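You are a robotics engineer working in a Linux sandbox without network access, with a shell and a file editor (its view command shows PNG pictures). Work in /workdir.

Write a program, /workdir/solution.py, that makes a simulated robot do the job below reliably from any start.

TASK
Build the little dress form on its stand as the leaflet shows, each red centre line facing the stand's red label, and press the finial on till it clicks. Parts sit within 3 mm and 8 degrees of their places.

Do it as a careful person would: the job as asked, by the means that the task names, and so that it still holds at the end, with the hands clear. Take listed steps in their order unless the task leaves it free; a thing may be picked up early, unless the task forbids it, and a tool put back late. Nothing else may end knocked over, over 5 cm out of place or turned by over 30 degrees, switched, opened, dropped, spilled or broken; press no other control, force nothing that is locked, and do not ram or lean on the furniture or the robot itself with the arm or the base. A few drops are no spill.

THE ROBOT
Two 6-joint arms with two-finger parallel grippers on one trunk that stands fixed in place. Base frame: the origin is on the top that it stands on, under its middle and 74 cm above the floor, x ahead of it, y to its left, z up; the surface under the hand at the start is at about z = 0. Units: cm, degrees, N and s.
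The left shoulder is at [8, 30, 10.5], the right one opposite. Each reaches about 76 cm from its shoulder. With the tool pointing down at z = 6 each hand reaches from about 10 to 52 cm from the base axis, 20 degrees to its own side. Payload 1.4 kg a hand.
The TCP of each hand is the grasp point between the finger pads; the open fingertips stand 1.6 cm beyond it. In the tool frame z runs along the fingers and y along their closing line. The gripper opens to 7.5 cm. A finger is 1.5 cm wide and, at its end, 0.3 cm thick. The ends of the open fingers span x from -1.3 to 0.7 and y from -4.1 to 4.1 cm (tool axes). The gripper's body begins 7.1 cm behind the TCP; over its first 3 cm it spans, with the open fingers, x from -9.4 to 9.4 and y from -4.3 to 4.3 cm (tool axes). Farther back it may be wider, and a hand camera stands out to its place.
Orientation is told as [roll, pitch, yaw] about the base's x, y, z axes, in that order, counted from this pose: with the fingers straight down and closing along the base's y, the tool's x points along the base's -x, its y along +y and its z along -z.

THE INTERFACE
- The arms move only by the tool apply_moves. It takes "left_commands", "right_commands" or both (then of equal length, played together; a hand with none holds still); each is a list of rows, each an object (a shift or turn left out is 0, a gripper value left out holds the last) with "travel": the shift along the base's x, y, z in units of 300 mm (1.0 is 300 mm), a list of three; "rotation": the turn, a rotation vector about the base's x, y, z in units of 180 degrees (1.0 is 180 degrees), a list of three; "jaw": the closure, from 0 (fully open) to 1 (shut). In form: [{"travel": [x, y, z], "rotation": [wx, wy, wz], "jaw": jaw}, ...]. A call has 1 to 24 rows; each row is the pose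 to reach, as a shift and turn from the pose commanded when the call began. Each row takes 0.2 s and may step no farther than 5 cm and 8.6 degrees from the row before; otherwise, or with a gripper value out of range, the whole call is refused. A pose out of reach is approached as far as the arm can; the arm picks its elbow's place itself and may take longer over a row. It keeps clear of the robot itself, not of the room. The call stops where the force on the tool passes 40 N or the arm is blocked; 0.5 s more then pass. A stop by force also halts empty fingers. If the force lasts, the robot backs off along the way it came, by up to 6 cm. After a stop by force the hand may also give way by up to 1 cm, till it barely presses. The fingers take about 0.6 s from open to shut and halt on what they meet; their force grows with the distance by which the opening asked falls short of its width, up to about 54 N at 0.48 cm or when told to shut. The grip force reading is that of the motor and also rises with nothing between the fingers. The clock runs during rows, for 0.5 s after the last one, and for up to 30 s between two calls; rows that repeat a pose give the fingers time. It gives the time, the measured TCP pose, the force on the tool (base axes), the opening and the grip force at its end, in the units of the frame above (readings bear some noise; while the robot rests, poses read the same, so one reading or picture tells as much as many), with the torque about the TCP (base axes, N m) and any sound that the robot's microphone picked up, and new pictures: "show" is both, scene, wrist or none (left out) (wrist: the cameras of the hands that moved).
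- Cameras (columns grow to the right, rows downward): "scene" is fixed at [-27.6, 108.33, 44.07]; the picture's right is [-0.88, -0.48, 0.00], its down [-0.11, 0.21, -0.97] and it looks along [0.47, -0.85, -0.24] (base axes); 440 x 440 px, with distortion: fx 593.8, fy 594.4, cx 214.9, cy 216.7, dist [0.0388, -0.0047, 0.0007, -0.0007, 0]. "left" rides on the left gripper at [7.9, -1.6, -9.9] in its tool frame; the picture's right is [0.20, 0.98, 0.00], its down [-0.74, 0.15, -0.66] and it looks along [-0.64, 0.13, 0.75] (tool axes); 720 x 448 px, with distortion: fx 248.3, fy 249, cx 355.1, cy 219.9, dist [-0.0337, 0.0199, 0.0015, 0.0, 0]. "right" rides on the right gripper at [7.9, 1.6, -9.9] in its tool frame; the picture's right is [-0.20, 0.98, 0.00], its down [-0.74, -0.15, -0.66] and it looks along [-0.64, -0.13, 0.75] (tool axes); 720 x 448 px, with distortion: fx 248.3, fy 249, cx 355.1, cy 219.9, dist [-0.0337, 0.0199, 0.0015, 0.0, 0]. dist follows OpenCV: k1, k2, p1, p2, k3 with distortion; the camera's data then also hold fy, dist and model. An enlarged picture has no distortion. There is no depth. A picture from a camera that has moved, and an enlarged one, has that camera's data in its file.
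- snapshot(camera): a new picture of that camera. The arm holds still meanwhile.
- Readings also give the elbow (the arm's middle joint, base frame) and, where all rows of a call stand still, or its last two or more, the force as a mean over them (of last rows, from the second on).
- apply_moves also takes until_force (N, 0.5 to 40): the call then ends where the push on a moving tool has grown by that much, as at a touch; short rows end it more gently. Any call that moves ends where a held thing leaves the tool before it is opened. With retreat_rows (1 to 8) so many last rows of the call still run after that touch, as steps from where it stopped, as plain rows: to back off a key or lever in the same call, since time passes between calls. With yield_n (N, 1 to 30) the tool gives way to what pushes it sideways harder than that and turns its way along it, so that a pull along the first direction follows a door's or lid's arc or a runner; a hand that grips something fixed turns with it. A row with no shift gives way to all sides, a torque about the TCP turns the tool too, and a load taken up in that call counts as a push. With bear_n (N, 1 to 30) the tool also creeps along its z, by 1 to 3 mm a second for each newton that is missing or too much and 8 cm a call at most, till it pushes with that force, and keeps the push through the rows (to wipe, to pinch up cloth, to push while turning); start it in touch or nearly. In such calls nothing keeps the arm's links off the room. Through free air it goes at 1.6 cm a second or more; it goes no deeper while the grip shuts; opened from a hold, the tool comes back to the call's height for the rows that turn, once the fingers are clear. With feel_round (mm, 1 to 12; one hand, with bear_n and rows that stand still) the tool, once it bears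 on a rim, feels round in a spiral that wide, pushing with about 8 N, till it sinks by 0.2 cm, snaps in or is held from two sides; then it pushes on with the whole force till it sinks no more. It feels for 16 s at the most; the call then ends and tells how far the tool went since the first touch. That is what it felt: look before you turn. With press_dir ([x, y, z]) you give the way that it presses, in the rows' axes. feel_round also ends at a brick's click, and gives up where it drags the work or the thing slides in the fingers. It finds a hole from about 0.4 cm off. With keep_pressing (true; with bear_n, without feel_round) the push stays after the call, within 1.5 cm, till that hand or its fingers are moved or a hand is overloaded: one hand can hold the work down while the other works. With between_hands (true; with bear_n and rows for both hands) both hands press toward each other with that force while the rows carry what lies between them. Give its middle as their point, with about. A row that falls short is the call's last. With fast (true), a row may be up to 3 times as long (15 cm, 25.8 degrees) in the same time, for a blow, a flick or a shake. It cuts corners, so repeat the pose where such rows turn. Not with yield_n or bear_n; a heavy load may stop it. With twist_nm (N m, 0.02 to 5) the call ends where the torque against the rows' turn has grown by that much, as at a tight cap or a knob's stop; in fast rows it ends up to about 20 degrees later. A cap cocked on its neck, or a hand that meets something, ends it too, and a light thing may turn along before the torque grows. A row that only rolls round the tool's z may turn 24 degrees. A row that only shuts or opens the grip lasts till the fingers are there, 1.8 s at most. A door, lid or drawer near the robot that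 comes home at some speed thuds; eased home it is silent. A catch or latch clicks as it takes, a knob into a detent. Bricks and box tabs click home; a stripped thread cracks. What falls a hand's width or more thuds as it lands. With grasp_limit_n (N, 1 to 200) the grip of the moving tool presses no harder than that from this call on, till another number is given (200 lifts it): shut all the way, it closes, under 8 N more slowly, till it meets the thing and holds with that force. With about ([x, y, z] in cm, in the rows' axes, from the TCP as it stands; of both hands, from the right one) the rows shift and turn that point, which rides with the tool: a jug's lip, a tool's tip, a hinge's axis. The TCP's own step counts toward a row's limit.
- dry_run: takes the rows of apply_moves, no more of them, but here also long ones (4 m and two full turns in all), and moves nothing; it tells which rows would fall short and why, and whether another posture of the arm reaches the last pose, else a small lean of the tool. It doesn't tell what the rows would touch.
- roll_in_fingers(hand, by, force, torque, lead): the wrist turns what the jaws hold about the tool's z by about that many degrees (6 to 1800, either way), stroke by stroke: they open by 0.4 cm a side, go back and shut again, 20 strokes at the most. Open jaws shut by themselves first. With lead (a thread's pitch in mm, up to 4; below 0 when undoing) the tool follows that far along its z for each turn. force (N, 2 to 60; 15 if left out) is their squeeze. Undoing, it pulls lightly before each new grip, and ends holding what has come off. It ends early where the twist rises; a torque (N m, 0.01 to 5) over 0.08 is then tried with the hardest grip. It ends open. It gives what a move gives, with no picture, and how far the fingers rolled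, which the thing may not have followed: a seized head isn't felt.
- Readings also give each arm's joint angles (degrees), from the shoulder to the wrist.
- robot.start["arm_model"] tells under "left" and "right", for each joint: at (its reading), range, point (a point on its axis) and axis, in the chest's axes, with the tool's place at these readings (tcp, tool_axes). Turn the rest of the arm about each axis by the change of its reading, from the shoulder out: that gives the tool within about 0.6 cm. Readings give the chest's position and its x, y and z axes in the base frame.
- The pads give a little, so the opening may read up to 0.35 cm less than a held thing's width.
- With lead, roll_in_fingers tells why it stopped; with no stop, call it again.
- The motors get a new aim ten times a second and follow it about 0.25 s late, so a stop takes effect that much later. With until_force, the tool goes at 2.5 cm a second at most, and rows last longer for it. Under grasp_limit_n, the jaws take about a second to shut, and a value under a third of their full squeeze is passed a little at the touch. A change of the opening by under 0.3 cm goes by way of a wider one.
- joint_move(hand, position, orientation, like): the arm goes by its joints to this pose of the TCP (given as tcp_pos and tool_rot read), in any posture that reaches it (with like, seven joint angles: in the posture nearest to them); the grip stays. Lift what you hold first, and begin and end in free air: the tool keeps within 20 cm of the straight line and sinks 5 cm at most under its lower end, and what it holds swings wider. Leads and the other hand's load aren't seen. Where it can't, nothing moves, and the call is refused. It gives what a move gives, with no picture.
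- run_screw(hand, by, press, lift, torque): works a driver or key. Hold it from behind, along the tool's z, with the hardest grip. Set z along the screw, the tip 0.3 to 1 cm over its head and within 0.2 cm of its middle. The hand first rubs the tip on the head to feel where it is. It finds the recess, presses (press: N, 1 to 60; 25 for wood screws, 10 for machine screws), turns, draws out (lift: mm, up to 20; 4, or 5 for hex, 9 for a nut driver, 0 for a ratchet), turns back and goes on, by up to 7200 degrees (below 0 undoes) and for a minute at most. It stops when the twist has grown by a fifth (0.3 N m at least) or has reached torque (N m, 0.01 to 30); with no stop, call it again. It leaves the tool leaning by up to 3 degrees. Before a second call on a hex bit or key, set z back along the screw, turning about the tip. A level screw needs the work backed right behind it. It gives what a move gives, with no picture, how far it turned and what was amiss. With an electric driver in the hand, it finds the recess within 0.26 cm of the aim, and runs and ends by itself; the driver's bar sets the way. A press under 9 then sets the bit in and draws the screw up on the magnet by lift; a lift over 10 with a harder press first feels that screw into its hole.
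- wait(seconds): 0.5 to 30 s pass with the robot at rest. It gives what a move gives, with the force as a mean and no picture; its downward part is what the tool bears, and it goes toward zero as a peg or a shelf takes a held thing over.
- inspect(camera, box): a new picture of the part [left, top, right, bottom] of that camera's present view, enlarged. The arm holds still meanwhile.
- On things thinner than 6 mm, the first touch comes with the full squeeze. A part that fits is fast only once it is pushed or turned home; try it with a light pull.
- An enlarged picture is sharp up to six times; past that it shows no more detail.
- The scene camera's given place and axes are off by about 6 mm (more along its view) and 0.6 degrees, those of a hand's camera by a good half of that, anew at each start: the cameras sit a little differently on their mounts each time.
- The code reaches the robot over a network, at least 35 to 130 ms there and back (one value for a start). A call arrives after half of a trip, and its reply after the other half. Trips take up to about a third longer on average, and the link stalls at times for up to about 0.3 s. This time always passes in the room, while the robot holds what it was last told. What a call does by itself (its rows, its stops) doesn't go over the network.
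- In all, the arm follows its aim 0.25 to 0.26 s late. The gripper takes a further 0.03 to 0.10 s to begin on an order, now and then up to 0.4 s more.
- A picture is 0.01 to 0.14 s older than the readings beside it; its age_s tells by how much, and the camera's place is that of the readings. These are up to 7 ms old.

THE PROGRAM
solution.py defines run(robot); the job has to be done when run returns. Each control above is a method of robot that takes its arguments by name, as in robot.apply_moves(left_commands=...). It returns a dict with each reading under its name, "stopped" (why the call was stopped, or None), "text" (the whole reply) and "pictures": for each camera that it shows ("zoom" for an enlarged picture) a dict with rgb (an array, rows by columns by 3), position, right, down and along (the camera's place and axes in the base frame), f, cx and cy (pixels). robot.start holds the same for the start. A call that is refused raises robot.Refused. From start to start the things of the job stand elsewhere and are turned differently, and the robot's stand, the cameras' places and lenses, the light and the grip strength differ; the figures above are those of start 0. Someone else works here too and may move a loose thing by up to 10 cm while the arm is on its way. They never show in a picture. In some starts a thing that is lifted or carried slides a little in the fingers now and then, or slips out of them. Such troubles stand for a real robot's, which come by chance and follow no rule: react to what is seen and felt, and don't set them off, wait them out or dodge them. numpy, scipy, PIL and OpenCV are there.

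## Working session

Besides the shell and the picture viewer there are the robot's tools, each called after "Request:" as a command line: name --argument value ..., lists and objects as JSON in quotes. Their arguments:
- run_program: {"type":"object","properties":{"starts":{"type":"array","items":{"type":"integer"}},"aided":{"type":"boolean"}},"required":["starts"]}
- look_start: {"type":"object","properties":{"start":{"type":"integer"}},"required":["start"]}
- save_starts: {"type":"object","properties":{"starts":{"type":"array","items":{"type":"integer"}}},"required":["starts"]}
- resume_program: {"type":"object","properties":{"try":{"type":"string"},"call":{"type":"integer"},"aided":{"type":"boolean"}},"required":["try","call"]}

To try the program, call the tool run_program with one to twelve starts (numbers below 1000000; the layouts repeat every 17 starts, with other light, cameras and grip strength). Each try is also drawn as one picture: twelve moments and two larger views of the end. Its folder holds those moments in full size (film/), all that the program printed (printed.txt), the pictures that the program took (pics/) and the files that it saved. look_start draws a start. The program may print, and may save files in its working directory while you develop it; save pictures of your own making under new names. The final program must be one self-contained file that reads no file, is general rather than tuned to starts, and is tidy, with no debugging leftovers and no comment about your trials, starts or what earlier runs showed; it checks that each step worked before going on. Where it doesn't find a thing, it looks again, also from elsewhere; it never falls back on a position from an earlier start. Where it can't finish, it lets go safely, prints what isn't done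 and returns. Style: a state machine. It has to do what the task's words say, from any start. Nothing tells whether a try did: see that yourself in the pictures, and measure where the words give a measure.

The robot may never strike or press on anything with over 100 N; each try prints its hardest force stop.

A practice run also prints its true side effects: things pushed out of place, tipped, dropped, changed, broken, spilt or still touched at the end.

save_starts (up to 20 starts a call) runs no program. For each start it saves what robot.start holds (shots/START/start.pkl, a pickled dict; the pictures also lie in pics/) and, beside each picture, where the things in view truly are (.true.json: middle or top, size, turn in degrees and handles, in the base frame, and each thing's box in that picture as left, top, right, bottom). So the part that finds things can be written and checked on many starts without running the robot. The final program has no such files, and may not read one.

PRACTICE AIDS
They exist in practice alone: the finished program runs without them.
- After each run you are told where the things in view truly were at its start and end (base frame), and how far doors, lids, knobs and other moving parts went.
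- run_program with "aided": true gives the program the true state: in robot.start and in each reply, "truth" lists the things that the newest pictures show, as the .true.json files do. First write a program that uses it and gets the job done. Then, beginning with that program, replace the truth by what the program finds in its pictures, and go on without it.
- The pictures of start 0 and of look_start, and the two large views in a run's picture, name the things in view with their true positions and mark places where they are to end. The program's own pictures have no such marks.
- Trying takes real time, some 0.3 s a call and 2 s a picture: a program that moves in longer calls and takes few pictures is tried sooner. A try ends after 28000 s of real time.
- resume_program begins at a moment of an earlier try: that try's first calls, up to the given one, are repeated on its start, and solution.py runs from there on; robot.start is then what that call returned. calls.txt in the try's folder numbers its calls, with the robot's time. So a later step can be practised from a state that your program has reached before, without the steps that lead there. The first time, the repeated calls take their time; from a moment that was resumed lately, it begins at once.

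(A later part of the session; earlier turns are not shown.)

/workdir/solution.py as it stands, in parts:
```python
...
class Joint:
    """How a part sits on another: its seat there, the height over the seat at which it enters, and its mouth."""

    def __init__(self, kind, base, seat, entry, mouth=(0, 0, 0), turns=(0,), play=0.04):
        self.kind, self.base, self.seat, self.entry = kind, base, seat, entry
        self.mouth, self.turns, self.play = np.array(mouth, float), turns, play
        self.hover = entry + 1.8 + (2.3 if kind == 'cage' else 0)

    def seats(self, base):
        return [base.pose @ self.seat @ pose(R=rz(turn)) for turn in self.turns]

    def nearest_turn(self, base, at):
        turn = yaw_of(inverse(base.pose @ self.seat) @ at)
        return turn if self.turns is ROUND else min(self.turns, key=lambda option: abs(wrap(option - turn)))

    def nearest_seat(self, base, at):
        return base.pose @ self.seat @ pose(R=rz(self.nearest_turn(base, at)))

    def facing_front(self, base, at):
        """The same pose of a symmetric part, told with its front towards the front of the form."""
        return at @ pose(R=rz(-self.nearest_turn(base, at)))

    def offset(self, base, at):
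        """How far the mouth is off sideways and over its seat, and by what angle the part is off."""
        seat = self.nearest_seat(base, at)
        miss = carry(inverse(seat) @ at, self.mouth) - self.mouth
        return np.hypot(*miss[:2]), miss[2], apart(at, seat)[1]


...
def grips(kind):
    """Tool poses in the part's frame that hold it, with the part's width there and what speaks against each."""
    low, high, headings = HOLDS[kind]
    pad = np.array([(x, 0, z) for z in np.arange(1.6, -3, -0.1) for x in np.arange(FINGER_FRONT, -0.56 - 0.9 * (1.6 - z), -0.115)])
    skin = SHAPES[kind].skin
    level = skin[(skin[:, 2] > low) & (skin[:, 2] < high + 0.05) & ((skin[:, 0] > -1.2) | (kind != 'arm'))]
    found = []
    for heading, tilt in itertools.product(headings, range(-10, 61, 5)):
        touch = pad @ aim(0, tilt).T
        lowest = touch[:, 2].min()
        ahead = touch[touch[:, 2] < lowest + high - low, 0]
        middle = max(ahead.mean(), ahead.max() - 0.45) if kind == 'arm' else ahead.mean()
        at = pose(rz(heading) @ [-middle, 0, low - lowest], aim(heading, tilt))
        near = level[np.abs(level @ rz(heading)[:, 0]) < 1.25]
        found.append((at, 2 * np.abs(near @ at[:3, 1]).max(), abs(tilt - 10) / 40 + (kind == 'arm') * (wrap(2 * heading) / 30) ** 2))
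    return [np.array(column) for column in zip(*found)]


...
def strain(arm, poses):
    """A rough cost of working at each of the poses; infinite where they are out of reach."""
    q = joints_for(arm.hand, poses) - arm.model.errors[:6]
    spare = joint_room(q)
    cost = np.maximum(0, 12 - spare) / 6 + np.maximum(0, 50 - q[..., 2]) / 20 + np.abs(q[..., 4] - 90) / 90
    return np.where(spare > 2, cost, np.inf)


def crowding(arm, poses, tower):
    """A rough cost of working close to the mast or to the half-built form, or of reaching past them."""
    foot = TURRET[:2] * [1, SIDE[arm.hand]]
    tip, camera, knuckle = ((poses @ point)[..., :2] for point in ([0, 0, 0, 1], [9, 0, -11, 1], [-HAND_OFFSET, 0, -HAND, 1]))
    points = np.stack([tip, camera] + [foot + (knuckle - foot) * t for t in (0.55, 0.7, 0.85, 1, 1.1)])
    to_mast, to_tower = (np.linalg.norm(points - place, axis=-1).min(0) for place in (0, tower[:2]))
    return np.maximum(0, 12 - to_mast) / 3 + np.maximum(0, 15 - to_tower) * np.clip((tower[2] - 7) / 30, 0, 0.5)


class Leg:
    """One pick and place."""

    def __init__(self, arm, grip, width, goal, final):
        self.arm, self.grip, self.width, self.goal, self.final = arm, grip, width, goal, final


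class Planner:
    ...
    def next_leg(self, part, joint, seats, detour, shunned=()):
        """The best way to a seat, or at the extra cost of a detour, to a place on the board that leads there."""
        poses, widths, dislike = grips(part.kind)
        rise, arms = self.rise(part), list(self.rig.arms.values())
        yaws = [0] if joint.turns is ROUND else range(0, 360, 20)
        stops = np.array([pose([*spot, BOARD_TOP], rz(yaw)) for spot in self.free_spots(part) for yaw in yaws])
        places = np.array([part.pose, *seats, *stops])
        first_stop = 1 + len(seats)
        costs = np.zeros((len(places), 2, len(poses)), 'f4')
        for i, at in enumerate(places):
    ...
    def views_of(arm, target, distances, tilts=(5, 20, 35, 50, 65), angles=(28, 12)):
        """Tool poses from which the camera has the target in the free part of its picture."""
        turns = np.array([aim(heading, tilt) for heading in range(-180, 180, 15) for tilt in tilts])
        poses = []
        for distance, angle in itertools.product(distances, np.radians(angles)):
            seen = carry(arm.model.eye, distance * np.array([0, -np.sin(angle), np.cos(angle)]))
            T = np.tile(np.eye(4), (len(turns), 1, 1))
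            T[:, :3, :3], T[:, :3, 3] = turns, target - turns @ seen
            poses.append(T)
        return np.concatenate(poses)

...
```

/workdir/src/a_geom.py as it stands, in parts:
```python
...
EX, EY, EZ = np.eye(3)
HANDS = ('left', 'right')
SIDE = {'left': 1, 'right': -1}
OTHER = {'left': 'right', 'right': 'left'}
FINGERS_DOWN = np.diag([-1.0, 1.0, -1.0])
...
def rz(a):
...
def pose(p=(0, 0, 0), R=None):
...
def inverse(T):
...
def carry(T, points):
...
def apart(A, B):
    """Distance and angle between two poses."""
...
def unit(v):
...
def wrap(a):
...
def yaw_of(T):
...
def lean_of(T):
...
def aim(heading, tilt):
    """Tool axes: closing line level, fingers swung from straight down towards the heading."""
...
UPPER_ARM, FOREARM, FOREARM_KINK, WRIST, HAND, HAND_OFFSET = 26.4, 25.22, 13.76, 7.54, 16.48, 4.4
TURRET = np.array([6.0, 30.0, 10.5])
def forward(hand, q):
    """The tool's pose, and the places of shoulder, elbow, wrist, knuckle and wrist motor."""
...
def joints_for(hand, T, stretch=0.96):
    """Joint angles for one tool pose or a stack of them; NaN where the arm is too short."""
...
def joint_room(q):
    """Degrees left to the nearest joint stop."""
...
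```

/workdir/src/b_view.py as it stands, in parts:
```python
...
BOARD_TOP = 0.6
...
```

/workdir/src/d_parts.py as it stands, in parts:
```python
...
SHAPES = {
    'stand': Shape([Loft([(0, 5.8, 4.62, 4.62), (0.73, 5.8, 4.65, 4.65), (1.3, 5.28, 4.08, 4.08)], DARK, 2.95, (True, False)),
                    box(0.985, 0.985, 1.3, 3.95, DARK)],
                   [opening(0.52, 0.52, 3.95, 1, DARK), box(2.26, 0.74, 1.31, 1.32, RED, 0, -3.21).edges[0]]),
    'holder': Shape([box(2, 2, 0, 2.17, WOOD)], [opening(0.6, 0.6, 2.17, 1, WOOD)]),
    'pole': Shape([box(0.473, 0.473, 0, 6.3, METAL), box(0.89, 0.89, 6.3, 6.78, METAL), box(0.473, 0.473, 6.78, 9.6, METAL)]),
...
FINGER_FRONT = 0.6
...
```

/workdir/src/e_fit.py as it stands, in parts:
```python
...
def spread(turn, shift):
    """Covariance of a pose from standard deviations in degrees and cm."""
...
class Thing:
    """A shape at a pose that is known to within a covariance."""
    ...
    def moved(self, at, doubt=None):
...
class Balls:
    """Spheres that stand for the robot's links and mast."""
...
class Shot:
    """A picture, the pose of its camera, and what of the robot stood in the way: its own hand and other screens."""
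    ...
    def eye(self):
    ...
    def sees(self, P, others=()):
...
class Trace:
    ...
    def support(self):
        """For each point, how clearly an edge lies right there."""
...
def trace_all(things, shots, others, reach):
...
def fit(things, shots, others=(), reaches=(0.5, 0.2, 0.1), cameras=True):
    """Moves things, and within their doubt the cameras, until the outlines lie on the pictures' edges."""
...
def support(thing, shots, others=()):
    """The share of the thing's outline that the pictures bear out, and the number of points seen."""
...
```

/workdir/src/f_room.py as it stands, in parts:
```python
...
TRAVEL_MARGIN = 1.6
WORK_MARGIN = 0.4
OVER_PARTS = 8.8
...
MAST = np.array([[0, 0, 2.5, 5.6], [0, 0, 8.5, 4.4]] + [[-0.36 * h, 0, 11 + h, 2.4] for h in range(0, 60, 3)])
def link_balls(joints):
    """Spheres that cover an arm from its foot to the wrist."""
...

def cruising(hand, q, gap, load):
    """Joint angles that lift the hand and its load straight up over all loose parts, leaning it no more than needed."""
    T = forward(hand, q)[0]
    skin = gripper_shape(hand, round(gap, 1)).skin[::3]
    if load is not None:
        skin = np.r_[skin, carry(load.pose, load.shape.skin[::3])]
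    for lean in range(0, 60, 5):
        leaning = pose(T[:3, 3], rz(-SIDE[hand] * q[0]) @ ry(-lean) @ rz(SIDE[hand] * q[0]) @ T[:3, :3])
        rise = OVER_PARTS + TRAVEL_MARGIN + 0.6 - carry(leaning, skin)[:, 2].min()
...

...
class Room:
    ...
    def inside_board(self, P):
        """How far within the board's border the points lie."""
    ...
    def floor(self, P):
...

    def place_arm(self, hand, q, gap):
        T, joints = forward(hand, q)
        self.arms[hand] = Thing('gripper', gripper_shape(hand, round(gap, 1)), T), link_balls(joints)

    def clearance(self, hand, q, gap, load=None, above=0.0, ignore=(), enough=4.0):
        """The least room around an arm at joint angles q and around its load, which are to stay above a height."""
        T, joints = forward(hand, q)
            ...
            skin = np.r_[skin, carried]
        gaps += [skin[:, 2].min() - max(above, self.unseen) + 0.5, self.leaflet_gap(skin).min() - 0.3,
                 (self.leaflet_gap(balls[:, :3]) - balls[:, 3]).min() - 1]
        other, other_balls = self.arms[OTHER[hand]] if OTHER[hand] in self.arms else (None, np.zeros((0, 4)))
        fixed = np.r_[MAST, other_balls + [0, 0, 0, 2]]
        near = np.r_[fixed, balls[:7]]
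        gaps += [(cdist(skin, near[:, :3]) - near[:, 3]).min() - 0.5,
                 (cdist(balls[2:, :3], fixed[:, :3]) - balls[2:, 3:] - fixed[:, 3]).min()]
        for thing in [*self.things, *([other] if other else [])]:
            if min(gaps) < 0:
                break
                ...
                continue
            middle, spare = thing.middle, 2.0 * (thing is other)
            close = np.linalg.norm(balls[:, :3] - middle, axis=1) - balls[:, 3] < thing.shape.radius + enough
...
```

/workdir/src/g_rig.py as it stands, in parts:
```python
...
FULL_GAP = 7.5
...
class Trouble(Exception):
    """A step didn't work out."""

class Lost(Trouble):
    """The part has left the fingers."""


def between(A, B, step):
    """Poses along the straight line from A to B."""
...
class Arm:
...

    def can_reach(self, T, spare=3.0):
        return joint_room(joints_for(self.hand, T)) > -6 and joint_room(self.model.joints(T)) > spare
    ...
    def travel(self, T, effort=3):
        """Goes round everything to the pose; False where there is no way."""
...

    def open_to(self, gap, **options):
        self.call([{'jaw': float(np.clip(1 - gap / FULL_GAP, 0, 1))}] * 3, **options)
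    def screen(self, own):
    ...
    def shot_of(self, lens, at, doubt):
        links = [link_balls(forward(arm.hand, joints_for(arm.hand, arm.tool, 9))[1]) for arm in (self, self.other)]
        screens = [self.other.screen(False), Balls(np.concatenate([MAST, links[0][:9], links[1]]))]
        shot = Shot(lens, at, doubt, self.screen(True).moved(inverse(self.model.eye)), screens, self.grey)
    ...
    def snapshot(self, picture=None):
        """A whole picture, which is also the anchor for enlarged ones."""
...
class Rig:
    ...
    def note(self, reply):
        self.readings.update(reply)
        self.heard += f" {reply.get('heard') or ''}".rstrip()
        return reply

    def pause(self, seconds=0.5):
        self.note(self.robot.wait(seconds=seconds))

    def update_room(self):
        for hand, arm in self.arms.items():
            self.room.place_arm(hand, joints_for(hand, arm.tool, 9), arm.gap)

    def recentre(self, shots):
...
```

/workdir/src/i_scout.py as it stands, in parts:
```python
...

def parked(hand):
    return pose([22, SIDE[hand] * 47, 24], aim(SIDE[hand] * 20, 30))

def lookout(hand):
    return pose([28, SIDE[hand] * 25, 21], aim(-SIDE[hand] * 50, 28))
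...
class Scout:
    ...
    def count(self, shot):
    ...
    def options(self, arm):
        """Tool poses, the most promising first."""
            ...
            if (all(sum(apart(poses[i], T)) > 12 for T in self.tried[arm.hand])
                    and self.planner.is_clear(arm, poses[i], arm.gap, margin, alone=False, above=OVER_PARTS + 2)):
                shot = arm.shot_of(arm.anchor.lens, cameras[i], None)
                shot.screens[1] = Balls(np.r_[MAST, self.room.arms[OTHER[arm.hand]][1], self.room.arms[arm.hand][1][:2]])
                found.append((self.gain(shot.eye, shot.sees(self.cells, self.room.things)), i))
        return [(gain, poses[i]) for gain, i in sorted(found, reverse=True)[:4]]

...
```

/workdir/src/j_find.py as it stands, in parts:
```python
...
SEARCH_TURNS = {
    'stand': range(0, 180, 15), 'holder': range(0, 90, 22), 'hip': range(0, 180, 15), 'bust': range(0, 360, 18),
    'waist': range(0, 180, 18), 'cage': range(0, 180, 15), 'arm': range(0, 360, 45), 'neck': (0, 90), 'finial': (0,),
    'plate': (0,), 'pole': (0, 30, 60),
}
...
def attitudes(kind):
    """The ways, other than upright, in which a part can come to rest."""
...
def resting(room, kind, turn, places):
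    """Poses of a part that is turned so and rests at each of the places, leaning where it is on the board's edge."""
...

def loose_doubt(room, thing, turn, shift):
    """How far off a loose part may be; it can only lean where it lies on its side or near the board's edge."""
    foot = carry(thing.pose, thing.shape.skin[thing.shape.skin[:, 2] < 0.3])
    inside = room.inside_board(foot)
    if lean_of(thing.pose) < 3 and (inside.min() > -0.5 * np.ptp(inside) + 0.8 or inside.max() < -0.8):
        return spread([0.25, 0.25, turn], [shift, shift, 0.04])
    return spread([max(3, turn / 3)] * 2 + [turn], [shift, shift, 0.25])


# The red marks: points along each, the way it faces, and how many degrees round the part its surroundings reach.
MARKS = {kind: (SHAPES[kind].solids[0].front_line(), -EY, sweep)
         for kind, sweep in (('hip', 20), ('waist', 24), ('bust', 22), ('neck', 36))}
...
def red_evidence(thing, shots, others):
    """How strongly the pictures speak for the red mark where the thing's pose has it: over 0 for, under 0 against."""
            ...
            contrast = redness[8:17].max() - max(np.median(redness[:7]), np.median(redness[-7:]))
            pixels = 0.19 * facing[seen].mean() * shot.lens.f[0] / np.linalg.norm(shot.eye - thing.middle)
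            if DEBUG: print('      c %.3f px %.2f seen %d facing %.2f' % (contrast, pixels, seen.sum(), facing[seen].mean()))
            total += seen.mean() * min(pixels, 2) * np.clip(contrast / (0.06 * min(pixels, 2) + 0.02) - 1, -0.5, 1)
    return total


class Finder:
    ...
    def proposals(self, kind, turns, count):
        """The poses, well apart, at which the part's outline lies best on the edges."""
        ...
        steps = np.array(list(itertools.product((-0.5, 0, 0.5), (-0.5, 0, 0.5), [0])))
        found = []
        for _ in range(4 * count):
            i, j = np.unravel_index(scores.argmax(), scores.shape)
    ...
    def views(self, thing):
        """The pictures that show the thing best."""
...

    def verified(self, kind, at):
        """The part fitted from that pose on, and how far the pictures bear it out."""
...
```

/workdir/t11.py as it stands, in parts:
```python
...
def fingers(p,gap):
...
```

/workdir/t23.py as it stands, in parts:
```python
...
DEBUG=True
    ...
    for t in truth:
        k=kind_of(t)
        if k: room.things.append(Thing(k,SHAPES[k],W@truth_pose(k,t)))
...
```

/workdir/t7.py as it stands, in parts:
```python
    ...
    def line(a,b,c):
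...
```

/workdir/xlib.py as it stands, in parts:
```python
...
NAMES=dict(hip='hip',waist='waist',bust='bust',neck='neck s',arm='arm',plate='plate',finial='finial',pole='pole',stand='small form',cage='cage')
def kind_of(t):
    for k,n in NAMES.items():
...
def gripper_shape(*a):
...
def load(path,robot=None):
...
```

```bash
cd /workdir && python3 - <<'EOF'
p='src/j_find.py'; s=open(p).read()
s=s.replace("""            if DEBUG: print('      c %.3f px %.2f seen %d facing %.2f' % (contrast, pixels, seen.sum(), facing[seen].mean()))
            total += seen.mean() * min(pixels, 2) * np.clip(contrast / (0.06 * min(pixels, 2) + 0.02) - 1, -0.5, 1)
    return total
""","""            total += seen.mean() * pixels * np.clip(contrast / (0.025 * pixels + 0.015) - 1, -0.7, 1)
    return total


def face_front(thing, shots, others):
    \"\"\"Turns a part about its axis to where the pictures have its red mark; True if that changed its pose.\"\"\"
    if thing.kind not in MARKS:
        return False
    poses = [thing.pose @ pose(R=rz(turn)) for turn in (ROUND if thing.kind == 'neck' else (0, 180))]
    evidence = np.array([red_evidence(thing.moved(at), shots, others) for at in poses])
    if evidence.max() - evidence[0] < 0.15 + 0.3 * evidence.max():
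        return False
    thing.pose = poses[(ndimage.gaussian_filter1d(evidence, len(poses) / 20, mode='wrap') + evidence / 2).argmax()]
    return True
""")
s=s.replace("""            pixels = 0.19 * facing[seen].mean() * shot.lens.f[0] / np.linalg.norm(shot.eye - thing.middle)
""","""            pixels = min(2, 0.19 * facing[seen].mean() * shot.lens.f[0] / np.linalg.norm(shot.eye - thing.middle))
""")
old=s[s.index("def loose_doubt("):s.index("# The red marks")]
s=s.replace(old,'''def loose_doubt(room, thing, turn, shift):
    """How far off a loose part may be; where it stands flat, it can neither lean nor float."""
    foot = carry(thing.pose, thing.shape.skin[thing.shape.skin[:, 2] < 0.3])
    inside = room.inside_board(foot)
    if lean_of(thing.pose) < 3 and thing.pose[2, 3] < 1 and (inside.min() > -0.5 * np.ptp(inside) + 0.8 or inside.max() < -0.8):
        return spread([1.5 if thing.kind == 'pole' else 0.25] * 2 + [turn], [shift, shift, 0.04])
    return spread([max(3, turn / 3)] * 2 + [turn], [shift, shift, 0.25])


''')
old=s[s.index("    def verified("):]
s=s.replace(old,'''    def verified(self, thing):
        """Fits the part, and tells how far the pictures bear it out."""
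        shots = self.views(thing)
        for reaches in ((0.7, 0.4), (0.25, 0.15)):
            thing.doubt = loose_doubt(self.room, thing, 12, 0.6)
            fit([thing], shots, self.room.things, reaches, cameras=False)
        values = [trace.support() for trace in trace_all([thing], shots, self.room.things, 0.1)]
        return sum(value.mean() for value in values) / (len(values) + 0.5) if len(values) > 1 else 0.0

    def find(self, kind, any_way_up):
        """The best supported part of that kind which isn't known yet, or None."""
        starts = self.proposals(kind, [rz(yaw) for yaw in SEARCH_TURNS[kind]], 3)
        starts += [thing.pose for thing in self.room.things if (thing.kind, kind) == ('holder', 'pole')]
        if any_way_up and kind not in ('stand', 'holder', 'plate'):
            starts += self.proposals(kind, [rz(yaw) @ turn for turn in attitudes(kind) for yaw in range(0, 360, 20)], 6)
        things = [Thing(kind, SHAPES[kind], at) for at in starts]
        scores = [self.verified(thing) for thing in things]
        log('      find', kind, any_way_up, np.round(scores, 2))
        if not things or max(scores) < (0.4 if any_way_up else 0.48):
            return None
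        thing = things[np.argmax(scores)]
        if face_front(thing, [edges.shot for edges in self.maps], self.room.things):
            self.verified(thing)
        return thing
''')
open(p,'w').write(s)

p='src/f_room.py'; s=open(p).read()
s=s.replace("""    def place_arm(self, hand, q, gap):
        T, joints = forward(hand, q)
        self.arms[hand] = Thing('gripper', gripper_shape(hand, round(gap, 1)), T), link_balls(joints)

    def clearance(self, hand, q, gap, load=None, above=0.0, ignore=(), enough=4.0):
""","""    def clearance(self, hand, q, gap, load=None, above=0.0, ignore=(), other=None, enough=4.0):
""")
s=s.replace("""        other, other_balls = self.arms[OTHER[hand]] if OTHER[hand] in self.arms else (None, np.zeros((0, 4)))
        fixed = np.r_[MAST, other_balls + [0, 0, 0, 2]]
""","""        other = other or self.arms[OTHER[hand]]
        fixed = np.r_[MAST, other.balls + [0, 0, 0, 2]]
""")
s=s.replace("""        for thing in [*self.things, *([other] if other else [])]:
""","""        for thing in [*self.things, *other.things]:
""")
s=s.replace("2.0 * (thing is other)","2.0 * (thing in other.things)")
s=s.replace('''def cruising(hand''','''class Posture:
    """An arm at some joint angles, with its load, as an obstacle."""

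    def __init__(self, hand, q, gap, load=None):
        T, joints = forward(hand, q)
        self.balls = link_balls(joints)
        self.things = [Thing('gripper', gripper_shape(hand, round(gap, 1)), T)] + ([load.moved(T @ load.pose)] if load else [])


def cruising(hand''')
old=s[s.index("        T, joints = forward(hand, q)\n        gripper = Thing("):s.index("        gaps += [skin[:, 2].min() - max(above")]
s=s.replace(old,'''        own = Posture(hand, q, gap, load)
        balls, movers = own.balls, own.things
        skins = [carry(mover.pose, mover.shape.skin[::3]) for mover in movers]
        gaps = [(skin[:, 2] - self.floor(skin)).min() + spare for skin, spare in zip(skins, (0.35, 0.5))]
        gaps += [(balls[2:, 2] - balls[2:, 3]).min() - 1, (balls[-2, :3] - balls[1, :3]) @ rz(-SIDE[hand] * q[0])[:, 0] - 2]
        skin = np.concatenate(skins)
''')
open(p,'w').write(s)

p='src/g_rig.py'; s=open(p).read()
s=s.replace('''class Lost(Trouble):
    """The part has left the fingers."""


''','')
s=s.replace('''        self.heard += f" {reply.get('heard') or ''}".rstrip()
        return reply
''','''        self.heard += f" {reply.get('heard') or ''}".rstrip()
        if any(arm.has_dropped() for arm in self.arms.values()):
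            raise Trouble('the part has left the fingers')
        return reply
''')
s=s.replace('''            self.room.place_arm(hand, joints_for(hand, arm.tool, 9), arm.gap)
''','''            self.room.arms[hand] = arm.posture(arm.tool)
''')
s=s.replace('''    def can_reach(self''','''    def has_dropped(self):
        return self.load is not None and self.gap < 0.3

    def posture(self, T):
        return Posture(self.hand, joints_for(self.hand, T, 9), self.gap, self.load)

    def can_reach(self''')
s=s.replace('''    def open_to(self''','''    def climb(self):
        """Goes up over all loose parts."""
        return self.travel(forward(self.hand, cruising(self.hand, joints_for(self.hand, self.tool, 9), self.gap, self.load))[0], 1)

    def open_to(self''')
s=s.replace('''        links = [link_balls(forward(arm.hand, joints_for(arm.hand, arm.tool, 9))[1]) for arm in (self, self.other)]
''','''        links = [arm.posture(arm.tool).balls for arm in (self, self.other)]
''')
open(p,'w').write(s)

p='src/i_scout.py'; s=open(p).read()
old=s[s.index("def parked("):s.index("def lookout(")]
s=s.replace(old,'')
s=s.replace("""self.planner.is_clear(arm, poses[i], arm.gap, margin, alone=False, above=OVER_PARTS + 2)):""","""self.planner.is_clear(arm, poses[i], arm.gap, margin, other, above=OVER_PARTS + 2)):""")
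s=s.replace("""        found = []
        for i in np.argsort(-gains)[:300]:""","""        other, found = arm.other.posture(arm.other.tool), []
        for i in np.argsort(-gains)[:300]:""")
s=s.replace("""Balls(np.r_[MAST, self.room.arms[OTHER[arm.hand]][1], self.room.arms[arm.hand][1][:2]])""","""Balls(np.r_[MAST, other.balls, arm.posture(poses[i]).balls[:2]])""")
old=s[s.index("        return [(gain, poses[i]) for gain"):]
s=s.replace(old,'''        return [poses[i] for _, i in sorted(found, reverse=True)[:4]]

    def look(self, arm):
        """One more picture, from where the arm can show most; None if it gets nowhere."""
        for T in self.options(arm):
            self.tried[arm.hand].append(T)
            if arm.travel(T, 1):
                self.planner.rig.pause()
                self.shots.append(arm.snapshot())
                self.count(self.shots[-1])
                return self.shots[-1]
        return None
''')
open(p,'w').write(s)
EOF
cat > src/h_plan.py <<'EOF'

# ---------------------------------------------------------------- the leaflet's steps

SQUARE, ROUND = range(0, 360, 90), range(0, 360, 15)


class Joint:
    """How a part sits on another: its seat there, the height over the seat at which it enters, and its mouth."""

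    def __init__(self, base, seat, entry, mouth=(0, 0, 0), turns=(0,)):
        self.base, self.seat, self.entry = base, seat, entry
        self.mouth, self.turns = np.array(mouth, float), turns
        self.hover = entry + 1.8 + (mouth[2] if mouth[0] == 0 else 0)

    def seats(self, base):
        return [base @ self.seat @ pose(R=rz(turn)) for turn in self.turns]

    def nearest_turn(self, base, at):
        turn = yaw_of(inverse(base @ self.seat) @ at)
        return turn if self.turns is ROUND else min(self.turns, key=lambda option: abs(wrap(option - turn)))

    def nearest_seat(self, base, at):
        return base @ self.seat @ pose(R=rz(self.nearest_turn(base, at)))

    def facing_front(self, base, at):
        """The same pose of a symmetric part, told with its front towards the front of the form."""
        return at @ pose(R=rz(-self.nearest_turn(base, at)))

    def offset(self, base, at):
        """How far the mouth is off sideways and over its seat, and by what angle the part is off."""
        seat = self.nearest_seat(base, at)
        miss = carry(inverse(seat) @ at, self.mouth) - self.mouth
        return np.hypot(*miss[:2]), miss[2], apart(at, seat)[1]


STEPS = {
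    'pole': Joint('stand', pose([0, 0, 1.39]), 2.56, turns=SQUARE),
    'cage': Joint('pole', pose([0, 0, 4.6]), 2.76, (0, 0, 2.26), (0, 180)),
    'hip': Joint('pole', pose([0, 0, 7.58]), 2.03),
    'waist': Joint('hip', pose([0, 0, 5.63]), 1.18),
    'bust': Joint('waist', pose([0, 0, 3.22]), 1.18),
    'first arm': Joint('bust', pose([6.37, 0, -0.63]), 1.17, (-1.7, 0, 4.63)),
    'second arm': Joint('bust', pose([-6.37, 0, -0.63], rz(180)), 1.17, (-1.7, 0, 4.63)),
    'neck': Joint('bust', pose([0, 0, 7.25]), 1.18),
    'plate': Joint('neck', pose([0, 0, 2.41]), 1.47, turns=ROUND),
    'finial': Joint('neck', pose([0, 0, 3.21]), 0.67, turns=ROUND),
}


def kind_of(name):
    return name.split()[-1]


# ---------------------------------------------------------------- choosing grips and viewpoints

# Where the fingers may take a part: from which height up to which, and the headings in the part's frame.
HOLDS = {
    'pole': (7.2, 9.5, SQUARE), 'cage': (1.5, 2.95, (0, 180)), 'hip': (5.74, 6.78, SQUARE), 'waist': (3.35, 4.39, SQUARE),
    'bust': (7.33, 8.4, SQUARE), 'arm': (3.2, 5.4, (0, 155, 167, 180, 193, 205)), 'neck': (0.9, 2.4, ROUND),
    'plate': (0.1, 0.8, ROUND), 'finial': (1.2, 2.6, ROUND),
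}
PAD = np.array([(x, 0, z) for z in np.arange(1.6, -3, -0.1) for x in np.arange(FINGER_FRONT, -0.56 - 0.9 * (1.6 - z), -0.115)])
FORM_ZONE = 14.5


def width_in(shape, grip):
    """The width of what lies between the pads, and its middle along the closing line."""
    x, y, z = carry(inverse(grip), shape.skin).T
    across = y[(x < FINGER_FRONT + 0.1) & (z < 1.6) & (x > -0.65 - 0.9 * (1.6 - z))]
    return (np.ptp(across), (across.max() + across.min()) / 2) if len(across) else (0.0, 0.0)


@functools.cache
def grips(kind, lying):
    """Tool poses in the part's frame that hold it, with the part's width there and what speaks against each."""
    low, high, headings = HOLDS[kind]
    reach = 0.45 if kind == 'arm' or lying and kind == 'pole' else 0.7 if lying else np.inf
    found = []
    for heading in ROUND if lying and kind == 'arm' else headings:
        for tilt in range(-45, 111, 5) if lying else range(-10, 61, 5):
            touch = PAD @ aim(0, tilt).T
            lowest = touch[:, 2].min()
            ahead = touch[touch[:, 2] < lowest + high - low, 0]
            at = pose(rz(heading) @ [-max(ahead.mean(), ahead.max() - reach), 0, low - lowest], aim(heading, tilt))
            width, middle = width_in(SHAPES[kind], at)
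            askew = (kind == 'arm') * min(1, (wrap(2 * heading) / 30) ** 2 / (1 + 4 * lying)) * 3
            found.append((at @ pose(middle * EY), width, abs(tilt - 10) / 40 + askew))
    return [np.array(column) for column in zip(*found)]


def lifted(T, height):
    raised = T.copy()
    raised[..., 2, 3] += height
    return raised


def opening_for(width):
    return min(FULL_GAP, width + 2.2)


def is_lying(at):
    return lean_of(at) > 25


def rise_over(kind, at):
    """How far the hand goes up over a part that rests at that pose."""
    skin = SHAPES[kind].skin
    return max(3.5, np.ptp(skin @ at[2, :3]) + 1.2 if is_lying(at) else skin[:, 2].max() - HOLDS[kind][0] + 1.7)


def parked(hand):
    return pose([22, SIDE[hand] * 47, 24], aim(SIDE[hand] * 20, 30))


def strain(arm, poses):
    """A rough cost of working at each of the poses; infinite where they are out of reach."""
    q = joints_for(arm.hand, poses) - arm.model.errors[:6]
    spare = joint_room(q)
    cost = np.maximum(0, 12 - spare) / 6 + np.maximum(0, 50 - q[..., 2]) / 20 + np.abs(q[..., 4] - 90) / 90
    return np.where(spare > 2, cost, np.inf)


def crowding(arm, poses, tower):
    """A rough cost of working close to the mast or to the half-built form, or of reaching past them."""
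    foot = TURRET[:2] * [1, SIDE[arm.hand]]
    tip, camera, knuckle = ((poses @ point)[..., :2] for point in ([0, 0, 0, 1], [9, 0, -11, 1], [-HAND_OFFSET, 0, -HAND, 1]))
    points = np.stack([tip, camera] + [foot + (knuckle - foot) * t for t in (0.55, 0.7, 0.85, 1, 1.1)])
    to_mast, to_tower = (np.linalg.norm(points - place, axis=-1).min(0) for place in (0, tower[:2]))
    return np.maximum(0, 12 - to_mast) / 3 + np.maximum(0, 15 - to_tower) * np.clip((tower[2] - 7) / 30, 0, 0.5)


def is_grounded(poses):
    """Whether fingertips or camera would be under the table, or the fingers would close up and down."""
    corners = np.array([[0, 0, 1.6, 1], [10, 0, -8.5, 1], [-9.8, 0, -6.2, 1]])
    return ((poses[..., 2, :] @ corners.T).min(-1) < 0) | (np.abs(poses[..., 2, 1]) > 0.37)


class Leg:
    """One pick and place."""

    def __init__(self, arm, grip, width, goal, final):
        self.arm, self.grip, self.width, self.goal, self.final = arm, grip, width, goal, final


class Planner:
    def __init__(self, rig):
        self.rig, self.room = rig, rig.room
        self.parked = {hand: Posture(hand, joints_for(hand, parked(hand)), FULL_GAP) for hand in HANDS}
        self.shunned = []

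    def is_clear(self, arm, T, gap, margin=WORK_MARGIN, other=None, **details):
        """Whether the arm reaches a pose with room to spare; the other arm is taken as parked unless it is given."""
        other = other or self.parked[OTHER[arm.hand]]
        return arm.can_reach(T) and self.room.clearance(arm.hand, joints_for(arm.hand, T), gap, other=other, **details) > margin

    def can_handle(self, arm, part, T, width, rise):
        """Whether the hand, open or shut on the part, can go straight up and down over the pose."""
        return (all(self.is_clear(arm, lifted(T, h), opening_for(width), ignore=[part]) for h in (0, rise / 2, rise))
                and all(self.is_clear(arm, lifted(T, h), width, 0.1 + 0.1 * h, ignore=[part]) for h in (0, 0.9, 1.8)))

    def shun(self, arm, T):
        """Has later plans avoid working at that pose."""
        self.shunned.append((arm, T))

    def next_leg(self, part, joint, seats, detour):
        """The best way to a seat, or at the extra cost of a detour, to a place on the board that leads there."""
        spots = self.free_spots(part, seats[0][:3, 3])
        turns = [rz(yaw) for yaw in range(0, 360, 20)]
        stops = [pose(spot, turn) for spot in spots for turn in (turns[:1] if part.kind == 'plate' else turns)]
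        leg = self.first_leg(part, seats, joint.hover, stops, detour, seats[0][:3, 3])
        if leg is None and is_lying(part.pose):
            rests = np.concatenate([resting(self.room, part.kind, turn @ part.pose[:3, :3], spots) for turn in turns])
            leg = self.first_leg(part, stops, rise_over(part.kind, np.eye(4)), rests, 0, seats[0][:3, 3])
            if leg:
                leg.final = False
        return leg

    def choices(self, part):
        """The grips worth trying, and the extra cost of each arm's taking the part so where it is now."""
        poses, widths, dislike = grips(part.kind, False)
        holder = next((arm for arm in self.rig.arms.values() if arm.load), None)
        extra = None
        if holder:
            extra = [inverse(holder.load.pose)[None], [holder.gap], [0]]
        elif is_lying(part.pose):
            usable = ~is_grounded(part.pose @ grips(part.kind, True)[0])
            extra = [column[usable] for column in grips(part.kind, True)]
        if extra:
            poses, widths, dislike = (np.concatenate(pair) for pair in zip((poses, widths, dislike), extra))
        return poses, widths, dislike, holder

    def first_leg(self, part, goals, hover, stops, detour, tower):
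        """The first leg of the cheapest way to one of the goals, straight or by one of the stops."""
        poses, widths, dislike, holder = self.choices(part)
        arms, places, first_stop = list(self.rig.arms.values()), np.array([part.pose, *goals, *stops]), 1 + len(goals)
        rises = [hover if 0 < i < first_stop else rise_over(part.kind, at) for i, at in enumerate(places)]
        costs = np.zeros((len(places), 2, len(poses)), 'f4')
        for (i, at), (a, arm) in itertools.product(enumerate(places), enumerate(arms)):
            work = at @ poses
            effort = np.where(is_grounded(work), np.inf, np.maximum(strain(arm, work), strain(arm, lifted(work, rises[i]))))
            costs[i, a] = 2 * effort + dislike if i and at[2, 3] > 1 else effort + crowding(arm, work, tower) + dislike / 2
            for T in (T for shunner, T in self.shunned if shunner is arm):
                costs[i, a] += 5 * ((np.abs(work - T)[:, :3] / [0.25, 0.25, 0.25, 2.5]).max((1, 2)) < 1)
        if holder:
            costs[0] = np.inf
            costs[0, arms.index(holder), -1] = 0

        @functools.cache
        def works(i, a, g):
            return i == 0 and holder or self.can_handle(arms[a], part, places[i] @ poses[g], widths[g], rises[i])

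        def best(table):
            return np.unravel_index(table.argmin(), table.shape)

        for _ in range(1500):
            placing, resting_costs = costs[1:first_stop].min(0), costs[first_stop:]
            staged = np.r_[(resting_costs + costs[0]).min((1, 2)) + (resting_costs + placing).min((1, 2)), np.inf]
            direct = (costs[0] + placing).min() if detour > -np.inf else np.inf
            if min(direct, staged.min()) == np.inf:
                break
            stop = 0 if direct < np.inf and direct - detour <= staged.min() else first_stop + staged.argmin()
            last = best(costs[stop] + placing)
            visits = [(1 + costs[(slice(1, first_stop), *last)].argmin(), *last), (stop, *last)]
            if stop:
                visits += [(i, *best(costs[0] + costs[stop])) for i in (stop, 0)]
            blocked = next((visit for visit in visits[::-1] if not works(*visit)), None)
            if blocked is None:
                goal, a, g = visits[-2]
                return Leg(arms[a], poses[g], widths[g], places[goal], not stop)
            costs[blocked] = np.inf
        return None

    def free_spots(self, part, form):
        """Places on the board with room round them, away from the form."""
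        spots = carry(self.room.board, [(x, y, BOARD_TOP) for x in np.arange(-14, 13, 5.0) for y in np.arange(-30, 31, 5.0)])
        spots = spots[np.linalg.norm((spots - form)[:, :2], axis=1) > FORM_ZONE + 0.5]
        reach = part.shape.radius if is_lying(part.pose) else np.linalg.norm(part.shape.skin[:, :2], axis=1).max()
        points = np.concatenate([carry(thing.pose, thing.shape.skin[::4]) for thing in self.room.things if thing is not part])
        room = np.minimum(cdist(spots[:, :2], points[:, :2]).min(1), self.room.inside_board(spots) + 3) - reach
        return spots[room >= np.clip(np.sort(room)[-15], 1.5, 4.5)]

    @staticmethod
    def views_of(arm, target, distances, tilts=(5, 20, 35, 50, 65), angles=(28, 12)):
        """Tool poses from which the camera has the target in the free part of its picture."""
        turns = np.array([aim(heading, tilt) for heading in range(-180, 180, 15) for tilt in tilts])
        poses = []
        for distance, angle in itertools.product(distances, np.radians(angles)):
            seen = carry(arm.model.eye, distance * np.array([0, -np.sin(angle), np.cos(angle)]))
            T = np.tile(np.eye(4), (len(turns), 1, 1))
            T[:, :3, :3], T[:, :3, 3] = turns, target - turns @ seen
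            poses.append(T)
        return np.concatenate(poses)

    def viewpoints(self, arm, points, works, subjects):
        """Poses from which the arm sees the points well, across the view of the other, which works at the given poses."""
        target, holder = points.mean(0), arm.other
        poses = self.views_of(arm, target, (19, 22, 26, 31, 38))
        rays = (poses @ arm.model.eye)[:, :3, 3] - target
        cost = strain(arm, poses) / 2 + np.linalg.norm(rays, axis=1) / 10
        cost += np.abs(np.degrees(np.arcsin(unit(rays)[:, 2])) - 15) / 25
        cost += np.maximum(0, np.nan_to_num(joints_for(arm.hand, poses)[:, 0]) - 55) / 20
        cost += 4 * (unit(rays[:, :2]) @ unit((carry(works[0], holder.model.eye[:3, 3]) - target)[:2])) ** 2
        screens = [thing for thing in self.room.things if thing not in subjects] + [holder.screen(False).moved(works[0])]
        others, found = [holder.posture(T) for T in works], []
        for i in np.argsort(cost)[:600]:
            if np.isinf(cost[i]) or sum(total < cost[i] for total, _ in found) >= 6:
                break
            if all(self.is_clear(arm, poses[i], arm.gap, margin, other, above=OVER_PARTS - 1)
                   for other, margin in zip(others, (TRAVEL_MARGIN + 0.4, 1.0, 1.0))):
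                shot = Shot(arm.anchor.lens, poses[i] @ arm.model.eye, None, screens=[arm.screen(True).moved(poses[i])])
                found.append((cost[i] + 8 * (1 - shot.sees(points, screens).mean()), i))
        return [poses[i] for _, i in sorted(found)[:6]]
EOF
sed -i 's/^def kind_of(t):/def tkind(t):/' xlib.py; sed -i 's/kind_of(/tkind(/g' t22.py t23.py; echo "def log(*a): print(*a)" >> dev.py
cat > t24.py <<'EOF'
from dev import *
for k in HOLDS:
    P,W,D=grips(k,False); print(k,len(P),np.unique(W.round(1)),np.abs(P[:,:3,3]@np.eye(3)[:, :2]).max(0))
    P,W,D=grips(k,True); print('  ',len(P),np.unique(W.round(1)))
P,W,D=grips('arm',False)
for p,w,d in zip(P,W,D):
    if int(round(180-lean_of(p))) in (0,40,60): print(round(yaw_of(p@pose(R=FINGERS_DOWN))),round(180-lean_of(p)),p[:3,3],round(w,2),round(d,2),width_in(SHAPES['arm'],p))
EOF
python3 t24.py
```

```text
pole 60 [0.9] [0.65 0.65]
   128 [0.9]
cage 30 [5.4] [0.57 0.  ]
   64 [5.4]
hip 60 [1.2 2.4] [0.7 0.7]
   128 [1.1 1.2 2.4 2.7 3.6 4.  4.1]
waist 60 [1.2 2.4] [0.7 0.7]
   128 [1.1 1.2 1.4 2.4 3.2 3.8]
bust 60 [0.9 1.3] [0.69 0.69]
   128 [0.9 1.3 1.8 2.2 2.8 3.  3.2]
arm 90 [2.4 2.5 2.6 2.7] [2.53 1.09]
   768 [2.3 2.4 2.5 2.6 2.7 2.8 2.9 3. ]
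neck 360 [2.6 2.7] [0.56 0.56]
   768 [2.6 2.7]
plate 360 [3.] [0.81 0.81]
   768 [3.]
finial 360 [2.2 2.3] [0.59 0.59]
   768 [2.2 2.3]
0 0 [-1.94  0.    4.8 ] 2.7 0.25 (np.float64(2.7011543194931753), np.float64(0.0))
0 40 [-1.04  0.    4.81] 2.7 0.75 (np.float64(2.7011543194931753), np.float64(0.0))
0 60 [-1.21  0.    4.52] 2.7 1.25 (np.float64(2.7011543194931753), np.float64(0.0))
155 0 [ 1.75 -0.84  4.8 ] 2.46 3.25 (np.float64(2.455879721762007), np.float64(-1.1102230246251565e-16))
155 40 [ 0.93 -0.47  4.81] 2.44 3.75 (np.float64(2.4350520669372493), np.float64(1.1102230246251565e-16))
155 60 [ 1.08 -0.54  4.52] 2.44 4.25 (np.float64(2.4350520669372493), np.float64(1.1102230246251565e-16))
167 0 [ 1.89 -0.44  4.8 ] 2.63 2.5 (np.float64(2.631949361720265), np.float64(1.1102230246251565e-16))
167 40 [ 1.01 -0.24  4.81] 2.63 3.0 (np.float64(2.631949361720265), np.float64(1.1102230246251565e-16))
167 60 [ 1.18 -0.29  4.52] 2.61 3.5 (np.float64(2.6085843726635085), np.float64(0.0))
180 0 [ 1.94 -0.    4.8 ] 2.7 0.25 (np.float64(2.7011543194931753), np.float64(0.0))
180 40 [ 1.04 -0.    4.81] 2.7 0.75 (np.float64(2.7011543194931753), np.float64(0.0))
180 60 [ 1.21 -0.    4.52] 2.7 1.25 (np.float64(2.7011543194931753), np.float64(0.0))
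-167 0 [1.89 0.44 4.8 ] 2.63 2.5 (np.float64(2.631949361720265), np.float64(1.1102230246251565e-16))
-167 40 [1.01 0.24 4.81] 2.63 3.0 (np.float64(2.631949361720265), np.float64(1.1102230246251565e-16))
-167 60 [1.18 0.29 4.52] 2.61 3.5 (np.float64(2.6085843726635085), np.float64(1.1102230246251565e-16))
-155 0 [1.75 0.84 4.8 ] 2.46 3.25 (np.float64(2.455879721762007), np.float64(-1.1102230246251565e-16))
-155 40 [0.93 0.47 4.81] 2.44 3.75 (np.float64(2.4350520669372497), np.float64(0.0))
-155 60 [1.08 0.54 4.52] 2.44 4.25 (np.float64(2.4350520669372497), np.float64(0.0))
```

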